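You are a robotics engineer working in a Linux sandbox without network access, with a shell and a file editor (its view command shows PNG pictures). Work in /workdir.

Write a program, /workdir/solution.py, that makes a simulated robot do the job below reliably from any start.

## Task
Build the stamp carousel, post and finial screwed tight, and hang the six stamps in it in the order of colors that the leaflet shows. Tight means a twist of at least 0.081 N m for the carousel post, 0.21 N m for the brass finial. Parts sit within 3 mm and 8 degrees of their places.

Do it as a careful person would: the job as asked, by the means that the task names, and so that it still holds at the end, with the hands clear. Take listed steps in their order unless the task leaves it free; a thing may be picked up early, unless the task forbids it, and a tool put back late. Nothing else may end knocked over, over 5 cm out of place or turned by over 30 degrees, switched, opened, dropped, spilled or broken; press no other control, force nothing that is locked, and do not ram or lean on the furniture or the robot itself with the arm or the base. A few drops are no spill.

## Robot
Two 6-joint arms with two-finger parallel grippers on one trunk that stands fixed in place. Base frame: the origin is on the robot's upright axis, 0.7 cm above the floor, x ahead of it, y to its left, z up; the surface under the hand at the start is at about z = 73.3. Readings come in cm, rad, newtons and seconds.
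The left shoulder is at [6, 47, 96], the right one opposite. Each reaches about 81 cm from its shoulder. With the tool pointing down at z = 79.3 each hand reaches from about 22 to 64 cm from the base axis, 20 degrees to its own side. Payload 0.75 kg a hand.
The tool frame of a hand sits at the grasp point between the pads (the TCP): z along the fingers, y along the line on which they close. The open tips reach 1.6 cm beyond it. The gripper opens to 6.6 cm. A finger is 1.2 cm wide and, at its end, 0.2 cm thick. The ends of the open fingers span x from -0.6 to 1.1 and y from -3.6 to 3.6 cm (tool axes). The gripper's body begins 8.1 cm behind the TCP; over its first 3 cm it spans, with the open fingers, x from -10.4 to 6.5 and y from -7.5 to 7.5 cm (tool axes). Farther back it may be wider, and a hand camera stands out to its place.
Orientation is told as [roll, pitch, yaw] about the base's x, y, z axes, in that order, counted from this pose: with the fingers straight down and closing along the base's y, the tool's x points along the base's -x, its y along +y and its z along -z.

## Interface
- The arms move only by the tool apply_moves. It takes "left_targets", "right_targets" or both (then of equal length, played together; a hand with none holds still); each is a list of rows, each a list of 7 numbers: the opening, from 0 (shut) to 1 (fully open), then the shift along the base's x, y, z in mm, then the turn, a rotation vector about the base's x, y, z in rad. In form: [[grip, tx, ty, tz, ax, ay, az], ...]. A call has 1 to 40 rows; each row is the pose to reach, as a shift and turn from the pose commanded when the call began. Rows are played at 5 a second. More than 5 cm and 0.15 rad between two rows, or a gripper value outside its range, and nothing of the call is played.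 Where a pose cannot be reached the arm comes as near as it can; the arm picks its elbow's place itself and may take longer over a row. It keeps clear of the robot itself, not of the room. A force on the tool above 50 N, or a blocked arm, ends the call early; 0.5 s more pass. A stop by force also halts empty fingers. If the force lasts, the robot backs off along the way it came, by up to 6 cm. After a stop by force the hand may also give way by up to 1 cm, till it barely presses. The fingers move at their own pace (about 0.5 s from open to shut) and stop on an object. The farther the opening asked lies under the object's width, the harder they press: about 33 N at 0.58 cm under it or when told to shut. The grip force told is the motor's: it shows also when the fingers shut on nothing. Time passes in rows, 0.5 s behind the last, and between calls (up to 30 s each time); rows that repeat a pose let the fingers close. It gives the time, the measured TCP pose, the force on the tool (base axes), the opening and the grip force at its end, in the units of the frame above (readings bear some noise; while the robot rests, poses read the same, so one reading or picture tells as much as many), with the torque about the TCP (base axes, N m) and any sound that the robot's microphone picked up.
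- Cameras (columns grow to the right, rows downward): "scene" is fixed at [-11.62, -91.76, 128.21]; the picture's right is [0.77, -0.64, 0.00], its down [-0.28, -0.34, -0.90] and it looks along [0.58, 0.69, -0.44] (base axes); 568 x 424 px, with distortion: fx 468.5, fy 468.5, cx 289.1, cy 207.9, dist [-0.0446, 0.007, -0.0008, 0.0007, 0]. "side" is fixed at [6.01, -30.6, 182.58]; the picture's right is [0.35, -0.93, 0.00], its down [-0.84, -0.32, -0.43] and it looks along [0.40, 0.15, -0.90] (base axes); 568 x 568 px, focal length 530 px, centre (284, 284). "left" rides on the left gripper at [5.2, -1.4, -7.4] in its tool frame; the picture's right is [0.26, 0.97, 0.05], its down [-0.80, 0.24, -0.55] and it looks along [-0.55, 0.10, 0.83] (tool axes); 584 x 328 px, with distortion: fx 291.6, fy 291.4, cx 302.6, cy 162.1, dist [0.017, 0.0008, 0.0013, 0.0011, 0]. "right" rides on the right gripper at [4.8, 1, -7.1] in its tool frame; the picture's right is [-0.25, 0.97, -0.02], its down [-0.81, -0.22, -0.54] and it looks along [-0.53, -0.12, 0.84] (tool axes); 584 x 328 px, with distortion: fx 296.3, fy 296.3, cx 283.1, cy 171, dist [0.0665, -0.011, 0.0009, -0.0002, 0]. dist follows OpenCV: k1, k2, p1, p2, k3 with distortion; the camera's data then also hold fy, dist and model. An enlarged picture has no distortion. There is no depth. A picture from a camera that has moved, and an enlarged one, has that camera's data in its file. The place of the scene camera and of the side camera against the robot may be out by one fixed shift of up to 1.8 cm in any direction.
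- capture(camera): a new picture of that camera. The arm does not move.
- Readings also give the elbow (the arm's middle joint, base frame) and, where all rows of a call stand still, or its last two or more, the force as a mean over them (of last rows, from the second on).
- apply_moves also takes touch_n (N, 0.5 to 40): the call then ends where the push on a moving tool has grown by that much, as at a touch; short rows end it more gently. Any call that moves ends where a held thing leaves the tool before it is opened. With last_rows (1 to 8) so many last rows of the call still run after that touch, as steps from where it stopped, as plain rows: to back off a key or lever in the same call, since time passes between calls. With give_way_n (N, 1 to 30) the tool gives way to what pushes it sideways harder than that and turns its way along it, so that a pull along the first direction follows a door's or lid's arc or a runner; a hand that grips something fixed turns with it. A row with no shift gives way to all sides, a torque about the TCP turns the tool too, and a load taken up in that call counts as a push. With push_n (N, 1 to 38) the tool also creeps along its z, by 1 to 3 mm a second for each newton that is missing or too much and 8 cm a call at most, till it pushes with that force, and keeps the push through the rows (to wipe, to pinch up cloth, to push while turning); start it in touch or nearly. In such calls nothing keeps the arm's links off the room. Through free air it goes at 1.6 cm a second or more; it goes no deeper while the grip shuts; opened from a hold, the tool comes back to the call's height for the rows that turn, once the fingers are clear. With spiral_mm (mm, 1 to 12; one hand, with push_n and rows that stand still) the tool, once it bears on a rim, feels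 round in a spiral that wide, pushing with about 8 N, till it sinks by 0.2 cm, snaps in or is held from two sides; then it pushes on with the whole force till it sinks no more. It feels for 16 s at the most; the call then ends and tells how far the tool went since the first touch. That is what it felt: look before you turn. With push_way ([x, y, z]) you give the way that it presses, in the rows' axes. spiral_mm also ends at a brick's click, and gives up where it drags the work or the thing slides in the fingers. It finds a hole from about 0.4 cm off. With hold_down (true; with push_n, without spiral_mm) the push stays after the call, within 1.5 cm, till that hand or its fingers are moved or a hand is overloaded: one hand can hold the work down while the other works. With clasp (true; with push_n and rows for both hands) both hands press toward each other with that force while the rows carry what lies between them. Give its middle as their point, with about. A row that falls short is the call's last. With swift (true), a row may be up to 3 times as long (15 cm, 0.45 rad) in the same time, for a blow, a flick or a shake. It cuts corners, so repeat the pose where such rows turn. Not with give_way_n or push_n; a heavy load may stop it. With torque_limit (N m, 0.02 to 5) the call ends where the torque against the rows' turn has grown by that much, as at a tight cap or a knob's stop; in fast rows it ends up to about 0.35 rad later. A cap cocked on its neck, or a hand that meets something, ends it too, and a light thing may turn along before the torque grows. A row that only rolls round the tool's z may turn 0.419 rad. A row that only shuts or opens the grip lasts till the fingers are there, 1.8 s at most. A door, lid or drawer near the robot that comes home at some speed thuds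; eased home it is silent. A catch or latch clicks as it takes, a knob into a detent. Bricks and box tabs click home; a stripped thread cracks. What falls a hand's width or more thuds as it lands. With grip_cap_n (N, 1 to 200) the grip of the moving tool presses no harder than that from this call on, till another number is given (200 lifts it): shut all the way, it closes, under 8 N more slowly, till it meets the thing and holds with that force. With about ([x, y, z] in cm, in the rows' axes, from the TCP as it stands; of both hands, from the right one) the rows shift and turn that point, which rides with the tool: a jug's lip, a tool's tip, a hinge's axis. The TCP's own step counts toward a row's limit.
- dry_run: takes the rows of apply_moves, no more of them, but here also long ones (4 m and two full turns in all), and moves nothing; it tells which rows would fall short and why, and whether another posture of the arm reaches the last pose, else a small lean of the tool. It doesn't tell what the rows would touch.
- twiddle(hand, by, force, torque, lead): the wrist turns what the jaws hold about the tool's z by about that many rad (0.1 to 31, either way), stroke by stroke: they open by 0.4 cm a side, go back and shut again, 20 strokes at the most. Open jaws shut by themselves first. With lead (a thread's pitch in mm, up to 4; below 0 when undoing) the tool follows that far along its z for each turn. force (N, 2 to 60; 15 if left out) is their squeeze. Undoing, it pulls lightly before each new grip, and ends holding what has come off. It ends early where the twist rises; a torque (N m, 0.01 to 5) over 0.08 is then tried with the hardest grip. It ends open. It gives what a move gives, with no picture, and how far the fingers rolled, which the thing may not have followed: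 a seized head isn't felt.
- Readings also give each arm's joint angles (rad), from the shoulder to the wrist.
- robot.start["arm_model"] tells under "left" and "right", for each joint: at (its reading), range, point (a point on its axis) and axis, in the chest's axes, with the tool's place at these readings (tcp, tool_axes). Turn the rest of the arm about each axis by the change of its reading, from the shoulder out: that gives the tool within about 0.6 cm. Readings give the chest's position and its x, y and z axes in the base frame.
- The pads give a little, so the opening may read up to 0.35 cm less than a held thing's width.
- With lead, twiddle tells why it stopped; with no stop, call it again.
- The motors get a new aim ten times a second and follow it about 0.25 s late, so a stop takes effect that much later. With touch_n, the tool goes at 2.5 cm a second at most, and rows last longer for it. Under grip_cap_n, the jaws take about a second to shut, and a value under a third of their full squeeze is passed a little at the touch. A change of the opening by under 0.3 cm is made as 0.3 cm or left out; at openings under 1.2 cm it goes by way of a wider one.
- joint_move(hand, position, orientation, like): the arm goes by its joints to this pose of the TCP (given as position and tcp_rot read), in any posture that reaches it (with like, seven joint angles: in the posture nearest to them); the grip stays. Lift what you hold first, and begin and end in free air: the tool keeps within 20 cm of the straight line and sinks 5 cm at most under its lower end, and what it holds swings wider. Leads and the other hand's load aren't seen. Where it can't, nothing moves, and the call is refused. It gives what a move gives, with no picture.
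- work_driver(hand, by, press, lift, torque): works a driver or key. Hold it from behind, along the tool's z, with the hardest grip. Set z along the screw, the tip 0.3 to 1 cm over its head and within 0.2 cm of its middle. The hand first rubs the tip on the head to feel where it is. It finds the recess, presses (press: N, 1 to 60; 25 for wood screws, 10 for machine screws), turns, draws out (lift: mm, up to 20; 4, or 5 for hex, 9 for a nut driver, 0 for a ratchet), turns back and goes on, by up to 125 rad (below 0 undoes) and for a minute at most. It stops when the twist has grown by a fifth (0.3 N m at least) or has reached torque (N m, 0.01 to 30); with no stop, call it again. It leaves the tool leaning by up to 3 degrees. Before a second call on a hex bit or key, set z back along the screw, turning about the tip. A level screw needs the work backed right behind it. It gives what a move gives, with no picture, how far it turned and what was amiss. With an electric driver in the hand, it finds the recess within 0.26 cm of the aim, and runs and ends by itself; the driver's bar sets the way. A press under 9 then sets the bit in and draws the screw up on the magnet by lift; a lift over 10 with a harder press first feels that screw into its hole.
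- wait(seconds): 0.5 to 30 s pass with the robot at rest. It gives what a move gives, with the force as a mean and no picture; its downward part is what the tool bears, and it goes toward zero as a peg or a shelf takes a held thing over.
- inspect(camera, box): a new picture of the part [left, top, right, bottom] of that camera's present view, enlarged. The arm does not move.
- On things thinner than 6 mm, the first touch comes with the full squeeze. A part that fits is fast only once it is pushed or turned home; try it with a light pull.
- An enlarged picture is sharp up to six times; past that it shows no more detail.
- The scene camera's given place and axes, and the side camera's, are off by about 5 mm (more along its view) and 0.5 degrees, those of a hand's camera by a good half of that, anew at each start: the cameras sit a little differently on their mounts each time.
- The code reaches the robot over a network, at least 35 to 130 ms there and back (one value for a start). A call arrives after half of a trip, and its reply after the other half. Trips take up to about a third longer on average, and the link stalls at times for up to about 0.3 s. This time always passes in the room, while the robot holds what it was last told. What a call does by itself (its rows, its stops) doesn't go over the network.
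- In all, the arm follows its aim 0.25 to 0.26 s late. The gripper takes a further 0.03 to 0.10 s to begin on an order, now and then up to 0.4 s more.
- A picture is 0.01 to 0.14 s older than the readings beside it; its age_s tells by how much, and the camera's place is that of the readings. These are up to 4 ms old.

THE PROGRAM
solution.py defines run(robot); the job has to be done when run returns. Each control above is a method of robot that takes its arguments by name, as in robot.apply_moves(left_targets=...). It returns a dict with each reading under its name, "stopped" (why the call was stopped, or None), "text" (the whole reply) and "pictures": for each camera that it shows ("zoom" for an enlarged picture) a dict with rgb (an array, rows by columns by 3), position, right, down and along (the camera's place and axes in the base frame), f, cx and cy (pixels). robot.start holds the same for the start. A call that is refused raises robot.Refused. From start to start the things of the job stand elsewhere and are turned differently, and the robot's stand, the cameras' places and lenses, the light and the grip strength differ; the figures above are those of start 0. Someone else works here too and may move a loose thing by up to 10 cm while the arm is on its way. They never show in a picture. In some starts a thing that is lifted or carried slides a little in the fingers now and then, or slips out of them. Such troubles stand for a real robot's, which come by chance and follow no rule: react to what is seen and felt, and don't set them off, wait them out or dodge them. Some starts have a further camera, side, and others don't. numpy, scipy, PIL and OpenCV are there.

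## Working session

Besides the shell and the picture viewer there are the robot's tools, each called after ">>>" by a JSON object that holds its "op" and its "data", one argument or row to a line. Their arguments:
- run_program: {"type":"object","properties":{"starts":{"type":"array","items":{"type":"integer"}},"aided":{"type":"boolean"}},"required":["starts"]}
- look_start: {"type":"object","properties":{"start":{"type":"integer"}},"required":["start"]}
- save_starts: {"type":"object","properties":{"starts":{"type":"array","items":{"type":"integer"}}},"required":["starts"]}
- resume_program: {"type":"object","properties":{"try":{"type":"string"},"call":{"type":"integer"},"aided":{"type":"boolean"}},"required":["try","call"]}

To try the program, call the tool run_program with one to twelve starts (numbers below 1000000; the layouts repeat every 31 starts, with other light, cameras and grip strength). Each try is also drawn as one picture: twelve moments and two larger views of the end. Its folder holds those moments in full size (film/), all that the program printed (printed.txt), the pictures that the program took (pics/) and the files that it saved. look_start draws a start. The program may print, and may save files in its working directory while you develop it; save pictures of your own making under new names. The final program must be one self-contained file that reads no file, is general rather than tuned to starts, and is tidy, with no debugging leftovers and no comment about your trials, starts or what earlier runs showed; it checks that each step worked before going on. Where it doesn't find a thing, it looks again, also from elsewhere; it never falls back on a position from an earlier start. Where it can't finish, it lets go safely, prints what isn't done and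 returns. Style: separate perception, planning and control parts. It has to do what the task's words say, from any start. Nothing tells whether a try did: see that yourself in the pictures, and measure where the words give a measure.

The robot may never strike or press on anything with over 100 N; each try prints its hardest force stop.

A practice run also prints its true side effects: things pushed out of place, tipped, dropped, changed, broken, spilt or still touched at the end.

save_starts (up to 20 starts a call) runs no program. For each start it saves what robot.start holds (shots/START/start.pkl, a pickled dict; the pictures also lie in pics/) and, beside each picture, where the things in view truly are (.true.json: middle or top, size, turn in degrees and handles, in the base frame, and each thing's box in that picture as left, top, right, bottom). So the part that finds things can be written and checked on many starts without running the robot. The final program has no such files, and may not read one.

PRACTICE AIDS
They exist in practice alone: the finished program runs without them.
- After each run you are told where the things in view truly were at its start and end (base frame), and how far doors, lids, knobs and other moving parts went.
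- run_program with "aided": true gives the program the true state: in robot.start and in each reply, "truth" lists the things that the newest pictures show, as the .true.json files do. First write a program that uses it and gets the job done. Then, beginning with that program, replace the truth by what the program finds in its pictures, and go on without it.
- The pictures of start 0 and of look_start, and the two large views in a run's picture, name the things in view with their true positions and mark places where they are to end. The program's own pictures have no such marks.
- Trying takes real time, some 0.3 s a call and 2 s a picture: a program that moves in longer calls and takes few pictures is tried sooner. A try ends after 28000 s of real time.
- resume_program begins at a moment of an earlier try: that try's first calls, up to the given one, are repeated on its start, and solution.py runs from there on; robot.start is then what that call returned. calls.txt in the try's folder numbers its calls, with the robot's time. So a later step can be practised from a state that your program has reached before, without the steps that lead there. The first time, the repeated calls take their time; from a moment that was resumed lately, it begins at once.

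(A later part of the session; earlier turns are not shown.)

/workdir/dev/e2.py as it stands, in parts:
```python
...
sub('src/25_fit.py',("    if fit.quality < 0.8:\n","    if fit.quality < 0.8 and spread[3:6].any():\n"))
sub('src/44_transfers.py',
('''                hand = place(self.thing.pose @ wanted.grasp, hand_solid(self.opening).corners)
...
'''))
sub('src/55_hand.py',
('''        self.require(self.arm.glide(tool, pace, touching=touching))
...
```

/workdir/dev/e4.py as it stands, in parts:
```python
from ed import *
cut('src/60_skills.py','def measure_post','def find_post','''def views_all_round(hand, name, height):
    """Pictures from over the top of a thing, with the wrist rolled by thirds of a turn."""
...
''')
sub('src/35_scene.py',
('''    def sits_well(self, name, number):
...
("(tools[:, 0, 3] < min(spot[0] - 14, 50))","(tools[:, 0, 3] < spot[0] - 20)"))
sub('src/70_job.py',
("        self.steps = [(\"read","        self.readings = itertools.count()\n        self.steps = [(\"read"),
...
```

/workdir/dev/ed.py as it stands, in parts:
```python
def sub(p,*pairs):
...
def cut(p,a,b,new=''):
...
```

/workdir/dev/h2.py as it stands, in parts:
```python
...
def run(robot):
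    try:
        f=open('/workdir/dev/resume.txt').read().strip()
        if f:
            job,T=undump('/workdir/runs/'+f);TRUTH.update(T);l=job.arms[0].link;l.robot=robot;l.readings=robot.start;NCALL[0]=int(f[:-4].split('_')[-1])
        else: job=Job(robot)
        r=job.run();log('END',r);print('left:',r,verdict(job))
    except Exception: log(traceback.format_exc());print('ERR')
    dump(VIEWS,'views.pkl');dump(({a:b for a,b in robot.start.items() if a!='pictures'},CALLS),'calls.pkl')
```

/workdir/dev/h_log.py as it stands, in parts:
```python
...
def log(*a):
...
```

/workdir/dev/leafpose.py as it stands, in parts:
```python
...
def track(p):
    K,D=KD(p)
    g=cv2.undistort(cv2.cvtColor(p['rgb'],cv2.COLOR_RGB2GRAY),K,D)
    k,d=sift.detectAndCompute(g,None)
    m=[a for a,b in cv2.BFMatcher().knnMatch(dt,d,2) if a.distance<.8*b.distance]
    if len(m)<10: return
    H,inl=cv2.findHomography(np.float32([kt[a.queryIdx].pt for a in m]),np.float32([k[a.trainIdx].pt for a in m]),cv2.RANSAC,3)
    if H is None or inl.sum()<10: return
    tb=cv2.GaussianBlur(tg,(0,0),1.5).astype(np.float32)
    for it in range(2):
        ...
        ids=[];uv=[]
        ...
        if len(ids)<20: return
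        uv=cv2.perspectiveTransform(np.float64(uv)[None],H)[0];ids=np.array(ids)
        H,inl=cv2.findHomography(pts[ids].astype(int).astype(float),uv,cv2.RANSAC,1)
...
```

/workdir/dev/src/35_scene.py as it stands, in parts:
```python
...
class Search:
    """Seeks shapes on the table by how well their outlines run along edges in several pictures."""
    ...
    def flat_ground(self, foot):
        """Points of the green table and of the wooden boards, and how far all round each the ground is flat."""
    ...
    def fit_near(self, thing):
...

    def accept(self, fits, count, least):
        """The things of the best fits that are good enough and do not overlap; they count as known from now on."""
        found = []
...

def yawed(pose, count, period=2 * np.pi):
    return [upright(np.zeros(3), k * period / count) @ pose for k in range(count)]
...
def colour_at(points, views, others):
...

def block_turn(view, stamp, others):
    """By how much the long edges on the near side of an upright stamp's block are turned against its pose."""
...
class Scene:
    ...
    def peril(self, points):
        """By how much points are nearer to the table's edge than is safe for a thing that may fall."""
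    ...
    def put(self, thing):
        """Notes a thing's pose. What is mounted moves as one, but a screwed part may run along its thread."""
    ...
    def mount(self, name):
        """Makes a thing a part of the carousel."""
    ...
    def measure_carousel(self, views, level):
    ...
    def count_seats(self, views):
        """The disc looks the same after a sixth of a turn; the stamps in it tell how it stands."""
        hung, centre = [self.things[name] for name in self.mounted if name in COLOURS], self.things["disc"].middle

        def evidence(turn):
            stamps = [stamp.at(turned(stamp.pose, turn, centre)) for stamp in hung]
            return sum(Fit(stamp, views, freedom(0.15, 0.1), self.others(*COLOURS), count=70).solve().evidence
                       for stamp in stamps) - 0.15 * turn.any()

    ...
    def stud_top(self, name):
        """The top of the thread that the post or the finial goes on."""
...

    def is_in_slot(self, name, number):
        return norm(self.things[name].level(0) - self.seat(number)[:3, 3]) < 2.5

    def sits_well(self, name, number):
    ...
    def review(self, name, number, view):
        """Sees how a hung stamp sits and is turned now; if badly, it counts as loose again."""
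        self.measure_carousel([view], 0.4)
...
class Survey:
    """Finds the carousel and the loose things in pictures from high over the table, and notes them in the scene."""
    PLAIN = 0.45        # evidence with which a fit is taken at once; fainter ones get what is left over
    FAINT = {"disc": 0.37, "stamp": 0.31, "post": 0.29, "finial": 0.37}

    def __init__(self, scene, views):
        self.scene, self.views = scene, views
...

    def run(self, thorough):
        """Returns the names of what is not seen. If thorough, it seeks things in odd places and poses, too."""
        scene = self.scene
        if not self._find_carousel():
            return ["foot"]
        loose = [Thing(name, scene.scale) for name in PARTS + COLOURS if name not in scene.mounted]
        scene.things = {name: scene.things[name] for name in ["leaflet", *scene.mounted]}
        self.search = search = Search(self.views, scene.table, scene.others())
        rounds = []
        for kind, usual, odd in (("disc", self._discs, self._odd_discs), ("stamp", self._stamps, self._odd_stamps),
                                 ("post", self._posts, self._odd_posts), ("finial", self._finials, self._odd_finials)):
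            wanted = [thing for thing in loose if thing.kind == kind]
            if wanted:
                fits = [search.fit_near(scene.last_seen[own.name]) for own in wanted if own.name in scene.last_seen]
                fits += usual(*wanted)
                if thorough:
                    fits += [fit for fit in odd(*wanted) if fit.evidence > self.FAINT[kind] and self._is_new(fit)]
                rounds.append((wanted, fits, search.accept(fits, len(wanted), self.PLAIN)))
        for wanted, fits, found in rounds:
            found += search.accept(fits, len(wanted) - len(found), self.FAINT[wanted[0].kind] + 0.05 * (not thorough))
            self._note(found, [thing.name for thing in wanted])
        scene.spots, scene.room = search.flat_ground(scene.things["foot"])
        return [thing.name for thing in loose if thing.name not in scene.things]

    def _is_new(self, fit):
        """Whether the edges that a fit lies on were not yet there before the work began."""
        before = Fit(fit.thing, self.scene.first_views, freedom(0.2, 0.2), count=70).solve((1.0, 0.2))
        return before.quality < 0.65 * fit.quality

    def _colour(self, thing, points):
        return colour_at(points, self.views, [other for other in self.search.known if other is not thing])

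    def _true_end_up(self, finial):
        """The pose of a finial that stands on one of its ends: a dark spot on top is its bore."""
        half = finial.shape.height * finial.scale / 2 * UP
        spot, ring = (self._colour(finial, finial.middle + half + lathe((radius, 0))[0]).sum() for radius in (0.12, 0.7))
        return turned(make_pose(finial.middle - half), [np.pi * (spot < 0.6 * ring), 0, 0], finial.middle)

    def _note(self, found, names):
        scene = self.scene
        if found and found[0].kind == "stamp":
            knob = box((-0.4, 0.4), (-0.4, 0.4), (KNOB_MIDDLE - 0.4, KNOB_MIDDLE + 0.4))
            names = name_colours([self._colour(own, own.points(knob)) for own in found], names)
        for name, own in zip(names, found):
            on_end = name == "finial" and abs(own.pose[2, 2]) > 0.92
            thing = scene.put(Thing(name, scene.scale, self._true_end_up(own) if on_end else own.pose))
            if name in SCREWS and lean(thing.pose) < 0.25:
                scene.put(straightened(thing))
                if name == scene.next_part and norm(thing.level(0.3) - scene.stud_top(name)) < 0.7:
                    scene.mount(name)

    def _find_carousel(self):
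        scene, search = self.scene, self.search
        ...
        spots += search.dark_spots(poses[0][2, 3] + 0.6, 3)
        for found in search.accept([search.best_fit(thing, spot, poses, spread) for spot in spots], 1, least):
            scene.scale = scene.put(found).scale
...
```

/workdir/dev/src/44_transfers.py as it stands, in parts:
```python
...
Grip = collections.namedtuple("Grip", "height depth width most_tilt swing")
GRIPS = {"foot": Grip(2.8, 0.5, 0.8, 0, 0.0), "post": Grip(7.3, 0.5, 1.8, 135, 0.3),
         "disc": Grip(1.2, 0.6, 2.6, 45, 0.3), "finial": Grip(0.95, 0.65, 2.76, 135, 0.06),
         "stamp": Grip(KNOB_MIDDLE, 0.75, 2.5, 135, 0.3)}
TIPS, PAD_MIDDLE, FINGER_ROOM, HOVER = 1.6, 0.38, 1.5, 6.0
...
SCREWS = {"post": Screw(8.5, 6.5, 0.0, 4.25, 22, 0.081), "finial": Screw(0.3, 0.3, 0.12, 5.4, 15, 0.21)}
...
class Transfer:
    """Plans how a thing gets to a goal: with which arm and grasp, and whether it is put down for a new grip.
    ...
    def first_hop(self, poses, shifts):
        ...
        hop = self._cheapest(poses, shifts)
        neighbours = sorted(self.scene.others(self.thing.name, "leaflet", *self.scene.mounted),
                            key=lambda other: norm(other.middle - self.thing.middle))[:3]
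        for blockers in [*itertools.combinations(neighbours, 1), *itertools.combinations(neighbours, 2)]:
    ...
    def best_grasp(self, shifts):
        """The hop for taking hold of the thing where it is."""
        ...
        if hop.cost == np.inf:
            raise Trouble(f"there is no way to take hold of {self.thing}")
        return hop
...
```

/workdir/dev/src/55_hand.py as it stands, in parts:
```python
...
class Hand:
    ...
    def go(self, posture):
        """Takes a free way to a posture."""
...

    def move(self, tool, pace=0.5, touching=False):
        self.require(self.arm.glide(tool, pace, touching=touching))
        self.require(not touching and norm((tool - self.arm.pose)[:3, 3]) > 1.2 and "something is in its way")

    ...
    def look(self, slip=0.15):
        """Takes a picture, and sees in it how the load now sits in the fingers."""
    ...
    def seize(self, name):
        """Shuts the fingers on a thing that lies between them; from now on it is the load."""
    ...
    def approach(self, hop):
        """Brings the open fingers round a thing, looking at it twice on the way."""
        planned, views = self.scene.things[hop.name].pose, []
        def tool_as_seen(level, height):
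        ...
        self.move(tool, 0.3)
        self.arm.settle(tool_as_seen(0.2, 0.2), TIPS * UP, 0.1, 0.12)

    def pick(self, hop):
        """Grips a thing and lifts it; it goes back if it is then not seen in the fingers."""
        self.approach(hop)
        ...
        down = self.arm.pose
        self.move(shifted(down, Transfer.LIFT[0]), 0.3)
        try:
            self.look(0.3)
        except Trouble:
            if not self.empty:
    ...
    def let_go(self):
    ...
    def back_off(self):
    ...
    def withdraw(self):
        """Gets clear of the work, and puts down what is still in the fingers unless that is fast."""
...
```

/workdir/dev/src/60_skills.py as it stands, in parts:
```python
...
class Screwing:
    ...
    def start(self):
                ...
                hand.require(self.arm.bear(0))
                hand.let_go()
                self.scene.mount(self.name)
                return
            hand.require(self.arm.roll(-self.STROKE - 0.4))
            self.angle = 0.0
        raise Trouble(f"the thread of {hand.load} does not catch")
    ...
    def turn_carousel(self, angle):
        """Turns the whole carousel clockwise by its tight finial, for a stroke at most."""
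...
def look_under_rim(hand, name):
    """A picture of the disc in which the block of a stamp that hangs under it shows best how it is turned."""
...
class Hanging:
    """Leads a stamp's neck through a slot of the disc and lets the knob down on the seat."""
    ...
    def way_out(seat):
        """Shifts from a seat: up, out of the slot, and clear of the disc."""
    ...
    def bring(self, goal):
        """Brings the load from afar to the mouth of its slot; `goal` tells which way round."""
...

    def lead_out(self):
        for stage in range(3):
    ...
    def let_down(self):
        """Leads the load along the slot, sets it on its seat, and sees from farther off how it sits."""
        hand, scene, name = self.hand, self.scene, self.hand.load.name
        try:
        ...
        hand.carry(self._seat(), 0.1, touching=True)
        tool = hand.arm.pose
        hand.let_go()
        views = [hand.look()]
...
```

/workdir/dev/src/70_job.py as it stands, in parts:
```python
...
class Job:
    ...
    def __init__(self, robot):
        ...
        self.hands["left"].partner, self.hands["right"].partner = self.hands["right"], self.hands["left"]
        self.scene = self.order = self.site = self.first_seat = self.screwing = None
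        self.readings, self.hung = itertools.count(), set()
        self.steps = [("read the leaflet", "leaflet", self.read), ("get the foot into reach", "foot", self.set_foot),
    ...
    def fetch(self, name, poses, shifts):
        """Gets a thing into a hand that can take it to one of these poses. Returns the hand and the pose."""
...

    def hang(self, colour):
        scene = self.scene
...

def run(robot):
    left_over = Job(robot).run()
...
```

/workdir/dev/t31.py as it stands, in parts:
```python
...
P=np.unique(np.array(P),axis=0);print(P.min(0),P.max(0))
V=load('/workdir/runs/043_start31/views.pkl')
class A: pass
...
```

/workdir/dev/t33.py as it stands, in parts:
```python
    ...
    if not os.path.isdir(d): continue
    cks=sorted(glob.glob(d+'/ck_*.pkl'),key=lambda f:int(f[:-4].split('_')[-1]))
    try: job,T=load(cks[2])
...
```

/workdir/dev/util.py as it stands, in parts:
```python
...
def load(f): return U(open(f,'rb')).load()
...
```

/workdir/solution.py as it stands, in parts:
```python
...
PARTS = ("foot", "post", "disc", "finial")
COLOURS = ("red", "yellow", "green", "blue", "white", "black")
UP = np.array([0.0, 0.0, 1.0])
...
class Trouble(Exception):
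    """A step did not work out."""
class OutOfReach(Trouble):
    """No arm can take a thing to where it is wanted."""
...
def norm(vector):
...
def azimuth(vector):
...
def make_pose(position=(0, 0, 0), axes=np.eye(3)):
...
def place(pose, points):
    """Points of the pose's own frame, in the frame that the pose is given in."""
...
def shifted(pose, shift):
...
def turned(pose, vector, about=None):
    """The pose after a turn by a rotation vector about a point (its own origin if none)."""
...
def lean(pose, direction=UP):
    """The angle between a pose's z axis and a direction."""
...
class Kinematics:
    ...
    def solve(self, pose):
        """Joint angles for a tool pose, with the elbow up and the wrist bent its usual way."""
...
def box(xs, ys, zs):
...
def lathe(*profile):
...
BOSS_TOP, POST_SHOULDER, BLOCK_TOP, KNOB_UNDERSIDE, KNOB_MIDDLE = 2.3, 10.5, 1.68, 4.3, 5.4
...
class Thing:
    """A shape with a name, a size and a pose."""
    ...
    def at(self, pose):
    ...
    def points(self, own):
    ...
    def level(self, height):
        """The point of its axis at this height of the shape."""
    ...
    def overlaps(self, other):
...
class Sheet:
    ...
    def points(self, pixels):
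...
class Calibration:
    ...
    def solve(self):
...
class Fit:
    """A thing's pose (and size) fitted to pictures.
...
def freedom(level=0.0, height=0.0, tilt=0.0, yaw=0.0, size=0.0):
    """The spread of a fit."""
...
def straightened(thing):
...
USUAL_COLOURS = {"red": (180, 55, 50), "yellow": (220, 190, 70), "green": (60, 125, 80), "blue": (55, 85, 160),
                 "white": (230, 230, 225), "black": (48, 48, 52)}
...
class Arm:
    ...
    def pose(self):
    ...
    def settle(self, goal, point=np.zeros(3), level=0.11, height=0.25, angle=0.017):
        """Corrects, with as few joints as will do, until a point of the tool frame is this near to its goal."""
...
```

```bash
cd /workdir/dev && python3 - <<'E'
from ed import *
S='src/35_scene.py'
cut(S,'    def accept(self, fits, count, least):','def yawed(','''    def accept(self, fits, least):
        """The things of the best fits that are good enough, not yet known and clear of others; now they are known."""
        count = len(self.known)
        for fit in sorted(fits, key=lambda fit: -fit.evidence):
            thing = fit.thing
            if fit.evidence > least and not any(own.name == thing.name or own.overlaps(thing) for own in self.known):
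                self.known.append(thing)
        return self.known[count:]


''')
sub(S,('''def block_turn(''','''def knob_colour(stamp, views, others):
    """The name of the colour that a stamp's knob has in the pictures; hue counts for more than brightness."""
    colour = colour_at(stamp.points(box(*[(-0.4, 0.4)] * 3) + KNOB_MIDDLE * UP), views, others)
    ratios = np.log((colour + 15.0) / (np.array([USUAL_COLOURS[name] for name in COLOURS]) + 15.0))
    return COLOURS[norm(ratios - 0.75 * ratios.mean(axis=1, keepdims=True)).argmin()]


def block_turn('''),
('''        hung, centre = [self.things[name] for name in self.mounted if name in COLOURS], self.things["disc"].middle
''','''        hung, centre = [self.things[name] for name in self.mounted if name in COLOURS], self.things["disc"].middle
        others = self.others(*COLOURS)
'''),
('''            return sum(Fit(stamp, views, freedom(0.15, 0.1), self.others(*COLOURS), count=70).solve().evidence
                       for stamp in stamps) - 0.15 * turn.any()''','''            return sum(Fit(stamp, views, freedom(0.15, 0.1), others, count=70).solve().evidence
                       for stamp in stamps if knob_colour(stamp, views, others) == stamp.name) - 0.1 * turn.any()'''),
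('''    def is_in_slot(self, name, number):
        return norm(self.things[name].level(0) - self.seat(number)[:3, 3]) < 2.5
''','''    def slot_of(self, thing):
        """The number of the seat in whose slot a thing hangs; None if it is elsewhere."""
        gaps = [norm(thing.level(0) - self.seat(number)[:3, 3]) for number in range(6) if "disc" in self.mounted]
        return int(np.argmin(gaps)) if min(gaps, default=np.inf) < 2.5 else None
'''),
('''for spot in spots], 1, least):''','''for spot in spots], least):'''))
cut(S,'    def run(self, thorough):','    def _is_new(','''    def run(self, thorough):
        """Returns the names of what is not seen. If thorough, it seeks things in odd places and poses, too."""
        scene = self.scene
        if not self._find_carousel():
            return ["foot"]
        loose = [Thing(name, scene.scale) for name in PARTS + COLOURS if name not in scene.mounted]
        scene.things = {name: scene.things[name] for name in ["leaflet", *scene.mounted]}
        self.search = search = Search(self.views, scene.table, scene.others())
        found, fits = [], {}
        for kind in self.FAINT:
            wanted = [thing for thing in loose if thing.kind == kind]
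            if wanted:
                fits[kind] = self._candidates(wanted, thorough)
                found += search.accept(fits[kind], self.PLAIN)
        for kind, own in fits.items():
            found += search.accept(own, self.FAINT[kind] + 0.05 * (not thorough))
        for thing in found:
            self._note(thing)
        scene.spots, scene.room = search.flat_ground(scene.things["foot"])
        return [thing.name for thing in loose if thing.name not in scene.things]

    def _candidates(self, wanted, thorough):
        """Fits over the table for some things of one kind. Those of stamps are named by their colour."""
        scene, kind = self.scene, wanted[0].kind
        usual, odd = {"disc": (self._discs, self._odd_discs), "stamp": (self._stamps, self._odd_stamps),
                      "post": (self._posts, self._odd_posts), "finial": (self._finials, self._odd_finials)}[kind]
        fits = [self.search.fit_near(scene.last_seen[own.name]) for own in wanted if own.name in scene.last_seen]
        fits += usual(*wanted)
        if thorough:
            fits += [fit for fit in odd(*wanted) if fit.evidence > self.FAINT[kind] and self._is_new(fit)]
        if kind == "stamp":
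            for fit in fits:
                fit.thing.name = knob_colour(fit.thing, self.views, self.search.known)
        return [fit for fit in fits if scene.spots is None or scene.peril(fit.thing.middle) < self.OFF_TABLE]

''')
cut(S,'    def _colour(self, thing, points):','    def _find_carousel(','''    def _true_end_up(self, finial):
        """The pose of a finial that stands on one of its ends: a dark spot on top is its bore."""
        half = finial.shape.height * finial.scale / 2 * UP
        others = [other for other in self.search.known if other is not finial]
        spot, ring = (colour_at(finial.middle + half + lathe((radius, 0))[0], self.views, others).sum()
                      for radius in (0.12, 0.7))
        return turned(make_pose(finial.middle - half), [np.pi * (spot < 0.6 * ring), 0, 0], finial.middle)

    def _note(self, thing):
        scene, name = self.scene, thing.name
        on_end = name == "finial" and abs(thing.pose[2, 2]) > 0.92
        thing = scene.put(thing.at(self._true_end_up(thing)) if on_end else thing)
        if name in SCREWS and lean(thing.pose) < 0.25:
            scene.put(straightened(thing))
            if name == scene.next_part and norm(thing.level(0.3) - scene.stud_top(name)) < 0.7:
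                scene.mount(name)

''')
sub(S,('''    FAINT = {"disc": 0.37, "stamp": 0.31, "post": 0.29, "finial": 0.37}
''','''    FAINT = {"disc": 0.37, "stamp": 0.31, "post": 0.29, "finial": 0.37}
    OFF_TABLE = 17.0    # the peril of places beyond the table's edge
'''),
('''        """Sees how a hung stamp sits and is turned now; if badly, it counts as loose again."""''','''        """Sees how a stamp sits in its seat; only if it sits well does it count as a part of the carousel."""'''))
sub('src/44_transfers.py',('''        neighbours = sorted(self.scene.others(self.thing.name, "leaflet", *self.scene.mounted),
''','''        loose = self.scene.others(self.thing.name, "leaflet", *self.scene.mounted)
        neighbours = sorted((other for other in loose if self.scene.slot_of(other) is None),
'''),('"disc": Grip(1.2,','"disc": Grip(1.3,'),
('raise Trouble(f"there is no way to take hold of','raise OutOfReach(f"there is no way to take hold of'))
sub('src/55_hand.py',('''looking at it twice on the way."""''','''looking at it twice on the way. Returns the pictures."""'''),
('''        self.arm.settle(tool_as_seen(0.2, 0.2), TIPS * UP, 0.1, 0.12)
''','''        self.arm.settle(tool_as_seen(0.2, 0.2), TIPS * UP, 0.1, 0.12)
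        return views
'''),
('''it goes back if it is then not seen in the fingers."""''','''it goes back if it is held fast or is then not seen in the fingers."""'''),
('''        self.move(shifted(down, Transfer.LIFT[0]), 0.3)
        try:
            self.look(0.3)
''','''        try:
            self.move(shifted(down, Transfer.LIFT[0]), 0.3, lag=0.8)
            self.look(0.3)
'''),
('''    def move(self, tool, pace=0.5, touching=False):
''','''    def move(self, tool, pace=0.5, touching=False, lag=1.2):
        """Goes straight to a tool pose; unless it may touch something, it has to get there but for a lag."""
'''),('[:3, 3]) > 1.2 and','[:3, 3]) > lag and'))
cut('src/60_skills.py','''        tool = hand.arm.pose
        hand.let_go()''',None,'''        hand.let_go()
        hand.back_off()


''')
sub('src/60_skills.py',('''sets it on its seat, and sees from farther off how it sits."""
        hand, scene, name = self.hand, self.scene, self.hand.load.name''','''sets it on its seat and lets go."""
        hand, scene = self.hand, self.scene'''),
('''    def lead_out(self):''','''    def take_hold(self, hop):
        """Grips a stamp that is in the slot, and lifts its knob off the disc."""
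        hand = self.hand
        self.scene.measure_carousel(hand.approach(hop), 0.4)
        hand.seize(hop.name)
        hand.move(shifted(hand.arm.pose, 0.5 * UP), 0.1, touching=True)

    def lead_out(self):'''))
cut('src/70_job.py','    def hang(self, colour):','def run(robot):','''    def nearest_hand(self, points):
        return min(self.hands.values(), key=lambda hand: norm(points - hand.arm.kinematics.shoulder).sum())

    def hang(self, colour):
        scene = self.scene
        stamps = [thing.middle for thing in scene.others(*scene.mounted) if thing.kind == "stamp"]
        shoulder = self.nearest_hand(stamps).arm.kinematics.shoulder
        if not self.seats:      # the far seats are filled first, while no stamps hang in the way
            first = max(range(6), key=lambda number: norm(scene.seat(number + 1)[:3, 3] - shoulder))
            self.seats = {name: number % 6 for number, name in enumerate(self.order, first)}
        number = self.seats[colour]
        self.hung.discard(colour)
        for _ in range(3):
            try:
                Hanging(self.get_to_slot(colour), number).let_down()
                self.review(colour)
            except OutOfReach:
                angle = azimuth(scene.seat(number + 1)[:3, 1]) - azimuth(shoulder - scene.things["disc"].middle)
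                if np.cos(angle) > 0.8:
                    raise
                self.screwing.turn_carousel(angle % (2 * np.pi))
            if colour in scene.mounted:
                return self.hung.add(colour)
        raise Trouble(f"{Thing(colour)} does not sit well")

    def get_to_slot(self, colour):
        """Returns a hand that holds the stamp before its slot, or in it."""
        scene, number = self.scene, self.seats[colour]
        slot = scene.slot_of(scene.things[colour])
        if slot is not None:
            hop = Transfer(scene, self.arms, scene.things[colour]).best_grasp(Hanging.way_out(scene.seat(slot)))
            hand = self.hands[hop.side]
            Hanging(hand, slot).take_hold(hop)
            if slot == number:
                return hand
            Hanging(hand, slot).lead_out()
            hand.withdraw()
        seat = scene.seat(number)
        hand, goal = self.fetch(colour, [seat, turned(seat, np.pi * UP)], Hanging.way_out(seat))
        Hanging(hand, number).bring(goal)
        return hand

    def review(self, colour):
        hand = self.nearest_hand(place(self.scene.seat(self.seats[colour]), [0, 8, 0]))
        self.scene.review(colour, self.seats[colour], look_under_rim(hand, colour))

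    def look_over(self, _):
        """Looks at each hung stamp once more; those that sit badly are to be hung anew, and looked over again."""
        for colour in self.order:
            if colour in self.scene.mounted:
                self.review(colour)
        upset = [colour for colour in self.order if colour in self.hung and colour not in self.scene.mounted]
        if upset:
            self.steps += [(f"hang the {colour} stamp anew", colour, self.hang) for colour in upset] + self.steps[:1]


''')
sub('src/70_job.py',('self.site = self.first_seat = self.screwing','self.site = self.screwing'),
('self.readings, self.hung = itertools.count(), set()','self.readings, self.seats, self.hung = itertools.count(), {}, set()'))
E
grep -n "is_in_slot\|first_seat\|name_colours\|_colour(" src/*.py; ./build.sh h_log.py h2.py; python3 -m pyflakes ../solution.py 2>&1 | head
cat > t34.py <<'E'
# replay the survey after call 707 of 045_start39 and some first surveys
from util import *
d='/workdir/runs/045_start39';V=load(d+'/views.pkl');job,T=load(d+'/ck_667.pkl');sc=job.scene
v=[v for v in V if v.number==707][0];sc.put([t for t in v.fits if t.name=='disc'][0]);sc.put([t for t in v.fits if t.name=='red'][0])
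W=[v for v in V if 707<v.number<=780];t0=time.time()
print(Survey(sc,W).run(False),time.time()-t0,[(n,sc.things[n].pose[:3,3]) for n in COLOURS if n in sc.things],[round(sc.peril(t.middle)) for t in sc.others()],sc.peril(np.array([16.9,-58.3,0])))
for d in ('045_start31','045_start46','041_start29'):
    cks=sorted(glob.glob('/workdir/runs/'+d+'/ck_*.pkl'),key=lambda f:int(f[:-4].split('_')[-1]));old=load(cks[2])[0].scene;sc=load(cks[1])[0].scene
    print(d,Survey(sc,old.first_views).run(False),{n:round(norm(t.middle-old.things[n].middle),1) for n,t in sc.things.items() if n in old.things},[round(sc.peril(t.middle)) for t in sc.others()])
E
OMP_NUM_THREADS=1 python3 t34.py | sed 's/np.float64//g;s/array//g'
```

```text
src/30_leaflet.py:41:def name_colours(colours, names):
src/30_leaflet.py:58:        order = name_colours(knobs, COLOURS)
src/35_scene.py:131:def knob_colour(stamp, views, others):
src/35_scene.py:215:                       for stamp in stamps if knob_colour(stamp, views, others) == stamp.name) - 0.1 * turn.any()
src/35_scene.py:307:                fit.thing.name = knob_colour(fit.thing, self.views, self.search.known)
2680 /workdir/solution.py
python3.13: No module named pyflakes
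[] 11.71218490600586 [('red', ([ 29.55, -10.4 ,  82.97])), ('yellow', ([ 34.36, -10.22,  82.98])), ('green', ([36.8 , -5.98, 82.93])), ('blue', ([42.62, 25.37, 75.09])), ('white', ([44.75,  8.8 , 74.74])), ('black', ([50.99, 21.31, 75.2 ]))] [0, 3, 3, 3, 3, 0, 0, 5, 0, 0, 0] 14.078678379177685
045_start31 [] {'leaflet': (0.0), 'foot': (11.2), 'disc': (0.0), 'yellow': (0.0), 'blue': (0.0), 'green': (0.0), 'red': (0.0), 'white': (0.0), 'black': (0.0), 'post': (0.0), 'finial': (0.0)} [0, 0, 0, 0, 0, 0, 0, 0, 1, 0, 8]
045_start46 [] {'leaflet': (0.0), 'foot': (11.4), 'disc': (0.0), 'yellow': (0.0), 'blue': (0.0), 'white': (0.0), 'green': (0.0), 'black': (0.0), 'red': (0.0), 'post': (0.0), 'finial': (0.0)} [0, 0, 0, 1, 0, 0, 9, 8, 0, 0, 0]
041_start29 [] {'leaflet': (0.0), 'foot': (12.3), 'disc': (0.0), 'red': (0.0), 'white': (0.1), 'green': (0.0), 'black': (0.0), 'blue': (0.1), 'yellow': (0.0), 'post': (0.0), 'finial': (0.0)} [0, 0, 0, 0, 0, 0, 10, 4, 2, 0, 0]
```

```bash
cd /workdir/dev && wc -l src/*.py && cat build.sh && grep -n "OFF_TABLE" src/*.py
```

```text
    39 src/00_head.py
   163 src/10_geom.py
   173 src/15_shapes.py
   212 src/20_views.py
   199 src/25_fit.py
    65 src/30_leaflet.py
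   417 src/35_scene.py
    79 src/40_plan.py
    48 src/42_viewpoints.py
   271 src/44_transfers.py
   201 src/50_arm.py
   224 src/55_hand.py
   271 src/60_skills.py
   216 src/70_job.py
  2578 total
#!/bin/bash
# usage: build.sh [extra files appended]
cd /workdir/dev; cat src/*.py "$@" > /workdir/solution.py; python3 -m py_compile /workdir/solution.py && wc -l /workdir/solution.py
src/35_scene.py:269:    OFF_TABLE = 17.0    # the peril of places beyond the table's edge
src/35_scene.py:308:        return [fit for fit in fits if scene.spots is None or scene.peril(fit.thing.middle) < self.OFF_TABLE]
```

```bash
cd /workdir/dev && cat src/70_job.py
```

```text
# ======================================================================================
# The job
# ======================================================================================

class Job:
    """The steps of the leaflet, each tried again after a fresh look round if it goes wrong."""

    TRIES, MOST_STEPS = 7, 28

    def __init__(self, robot):
        link = Link(robot)
        self.arms = [Arm(link, side) for side in SIDES]
        self.hands = {arm.side: Hand(arm) for arm in self.arms}
        self.hands["left"].partner, self.hands["right"].partner = self.hands["right"], self.hands["left"]
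        self.scene = self.order = self.site = self.screwing = None
        self.readings, self.seats, self.hung = itertools.count(), {}, set()
        self.steps = [("read the leaflet", "leaflet", self.read), ("get the foot into reach", "foot", self.set_foot),
                      ("screw the post tight", "post", self.screw_on), ("put the disc on", "disc", self.put_on),
                      ("screw the finial tight", "finial", self.screw_on)]

    def run(self):
        """Does the steps, and goes on with the other stamps if one can't be hung. Returns the steps not done."""
        failed, count = [], itertools.count()
        while self.steps and next(count) < self.MOST_STEPS:
            title, name, step = self.steps[0]
            if not self.insist(step, name):
                if failed or name not in COLOURS:
                    break
                failed.append(title)
            self.steps.pop(0)
        if self.scene and not any(self.attempt(self.clear_hands) for _ in range(3)):
            failed.append("get the hands clear")
        return failed + [title for title, _, _ in self.steps]

    @staticmethod
    def attempt(action, *arguments):
        """Whether the action ran to its end."""
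        try:
            action(*arguments)
        except Exception as trouble:
            print(f"{type(trouble).__name__}: {trouble}.")
            return False
        return True

    def insist(self, step, name):
        for arm in self.arms:
            arm.tried.clear()
        return any(self.attempt(self.try_step, step, name, number) for number in range(self.TRIES))

    def try_step(self, step, name, number):
        if self.scene and (number or name not in self.scene.things):
            self.clear_hands()
            self.look_round([name], number)
        step(name)

    def clear_hands(self):
        for hand in self.hands.values():
            hand.withdraw()

    @staticmethod
    def tour(arm, postures):
        """Pictures from postures high over the table."""
        views = []
        for posture in postures:
            if arm.sweep(np.linspace(arm.posture, posture, 30)[1:]):
                raise Trouble(f"the {arm.side} arm is held up")
            views.append(arm.look())
        arm.sweep(np.linspace(arm.posture, rest_posture(arm), 30)[1:])
        return views

    def read(self, _):
        """Calibrates the arms on the leaflet and reads the order of the colours."""
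        for arm in self.arms:
            arm.glide(shifted(arm.pose, (arm.kinematics.shoulder[2] + 10 - arm.pose[2, 3]) * UP), 1.0)
            self.tour(arm, [])
        views, attempt = [], next(self.readings)
        for arm in self.arms:
            views += self.tour(arm, leaflet_postures(arm, attempt))
        calibration = Calibration(views, [arm.errors for arm in self.arms]).solve()
        self.order, leaflet = read_leaflet(calibration)
        self.scene = Scene(leaflet)
        for hand in self.hands.values():
            hand.scene = self.scene
        self.steps += [(f"hang the {colour} stamp", colour, self.hang) for colour in self.order]
        self.steps.append(("look the carousel over", "disc", self.look_over))

    def look_round(self, needed, number):
        """Finds everything anew; looks from more places, and for odd poses, if something is lost or in doubt."""
        scene, views = self.scene, []
        doubtful = number > 1 or (number and any(name not in scene.things for name in needed))
        for turn in range(3):
            for hand in self.hands.values():
                hand.open(FULL_OPENING)
                for posture in survey_postures(hand.arm, max(number - 1, 0) + turn):
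                    if hand.planner().allows(posture, Planner.MARGIN):
                        hand.go(posture)
                        views.append(hand.look())
                hand.rest()
            missing = Survey(scene, views).run(thorough=doubtful or turn > 0)
            if not missing:
                break
        if set(missing) & {"foot", *needed}:
            raise Trouble("not found: " + ", ".join(str(Thing(name)) for name in missing))
        scene.first_views = scene.first_views or views

    def fetch(self, name, poses, shifts):
        """Gets a thing into a hand that can take it to one of these poses. Returns the hand and the pose."""
        for _ in range(6):
            hop = Transfer(self.scene, self.arms, self.scene.things[name]).first_hop(poses, shifts)
            hand = self.hands[hop.side]
            try:
                hand.pick(hop)
            except Surprise:
                hand.withdraw()
                continue
            hand.arm.tried.append(hop.goal @ hop.grasp)
            if hop.final:
                return hand, hop.goal
            hand.put_down(hop.goal)
        raise Trouble(f"no good grip on {Thing(name)} was found")

    def set_foot(self, name):
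        """Slides the foot to where the arms can build on it."""
        for _ in range(3):
            foot = self.scene.things[name]
            if self.site is None or norm(self.site - foot.level(0)) > 2.5:
                self.site = building_site(self.scene, self.arms)
            way = self.site - foot.level(0)
            if norm(way) < 2.5:
                return
            hop = Transfer(self.scene, self.arms, foot, stud_grasps(foot, way), tight=True).best_grasp([way / 2, way])
            self.hands[hop.side].slide_foot(hop, self.site)
        raise Trouble("the foot does not come into reach")

    def screw_on(self, name):
        if name in self.scene.mounted:
            self.screwing.return_to_work()
        else:
            if name == "post":
                self.set_foot("foot")
            self.screwing = Screwing(self.fetch(name, all_round(self.scene.stud_top(name)), [4 * UP])[0], name)
            self.screwing.start()
        hand = self.screwing.hand
        self.screwing.finish()
        hand.back_off()
        if name == "post":
            measure_post(hand)
        else:
            self.scene.measure_carousel([hand.look()], 0.6)

    def put_on(self, name):
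        if name not in self.scene.mounted:
            hand, goal = self.fetch(name, all_round(self.scene.things["post"].level(POST_SHOULDER)), [5.5 * UP])
            hand.travel(hand.tool_for(shifted(goal, 5.5 * UP)))
            find_post(hand)
            lower_disc(hand)

    def nearest_hand(self, points):
        return min(self.hands.values(), key=lambda hand: norm(points - hand.arm.kinematics.shoulder).sum())

    def hang(self, colour):
        scene = self.scene
        stamps = [thing.middle for thing in scene.others(*scene.mounted) if thing.kind == "stamp"]
        shoulder = self.nearest_hand(stamps).arm.kinematics.shoulder
        if not self.seats:      # the far seats are filled first, while no stamps hang in the way
            first = max(range(6), key=lambda number: norm(scene.seat(number + 1)[:3, 3] - shoulder))
            self.seats = {name: number % 6 for number, name in enumerate(self.order, first)}
        number = self.seats[colour]
        self.hung.discard(colour)
        for _ in range(3):
            try:
                Hanging(self.get_to_slot(colour), number).let_down()
                self.review(colour)
            except OutOfReach:
                angle = azimuth(scene.seat(number + 1)[:3, 1]) - azimuth(shoulder - scene.things["disc"].middle)
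                if np.cos(angle) > 0.8:
                    raise
                self.screwing.turn_carousel(angle % (2 * np.pi))
            if colour in scene.mounted:
                return self.hung.add(colour)
        raise Trouble(f"{Thing(colour)} does not sit well")

    def get_to_slot(self, colour):
        """Returns a hand that holds the stamp before its slot, or in it."""
        scene, number = self.scene, self.seats[colour]
        slot = scene.slot_of(scene.things[colour])
        if slot is not None:
            hop = Transfer(scene, self.arms, scene.things[colour]).best_grasp(Hanging.way_out(scene.seat(slot)))
            hand = self.hands[hop.side]
            Hanging(hand, slot).take_hold(hop)
            if slot == number:
                return hand
            Hanging(hand, slot).lead_out()
            hand.withdraw()
        seat = scene.seat(number)
        hand, goal = self.fetch(colour, [seat, turned(seat, np.pi * UP)], Hanging.way_out(seat))
        Hanging(hand, number).bring(goal)
        return hand

    def review(self, colour):
        hand = self.nearest_hand(place(self.scene.seat(self.seats[colour]), [0, 8, 0]))
        self.scene.review(colour, self.seats[colour], look_under_rim(hand, colour))

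    def look_over(self, _):
        """Looks at each hung stamp once more; those that sit badly are to be hung anew, and looked over again."""
        for colour in self.order:
            if colour in self.scene.mounted:
                self.review(colour)
        upset = [colour for colour in self.order if colour in self.hung and colour not in self.scene.mounted]
        if upset:
            self.steps += [(f"hang the {colour} stamp anew", colour, self.hang) for colour in upset] + self.steps[:1]


def run(robot):
    left_over = Job(robot).run()
    print("Not done: " + "; ".join(left_over) + "." if left_over else "The carousel is built and the stamps hang in it.")
```

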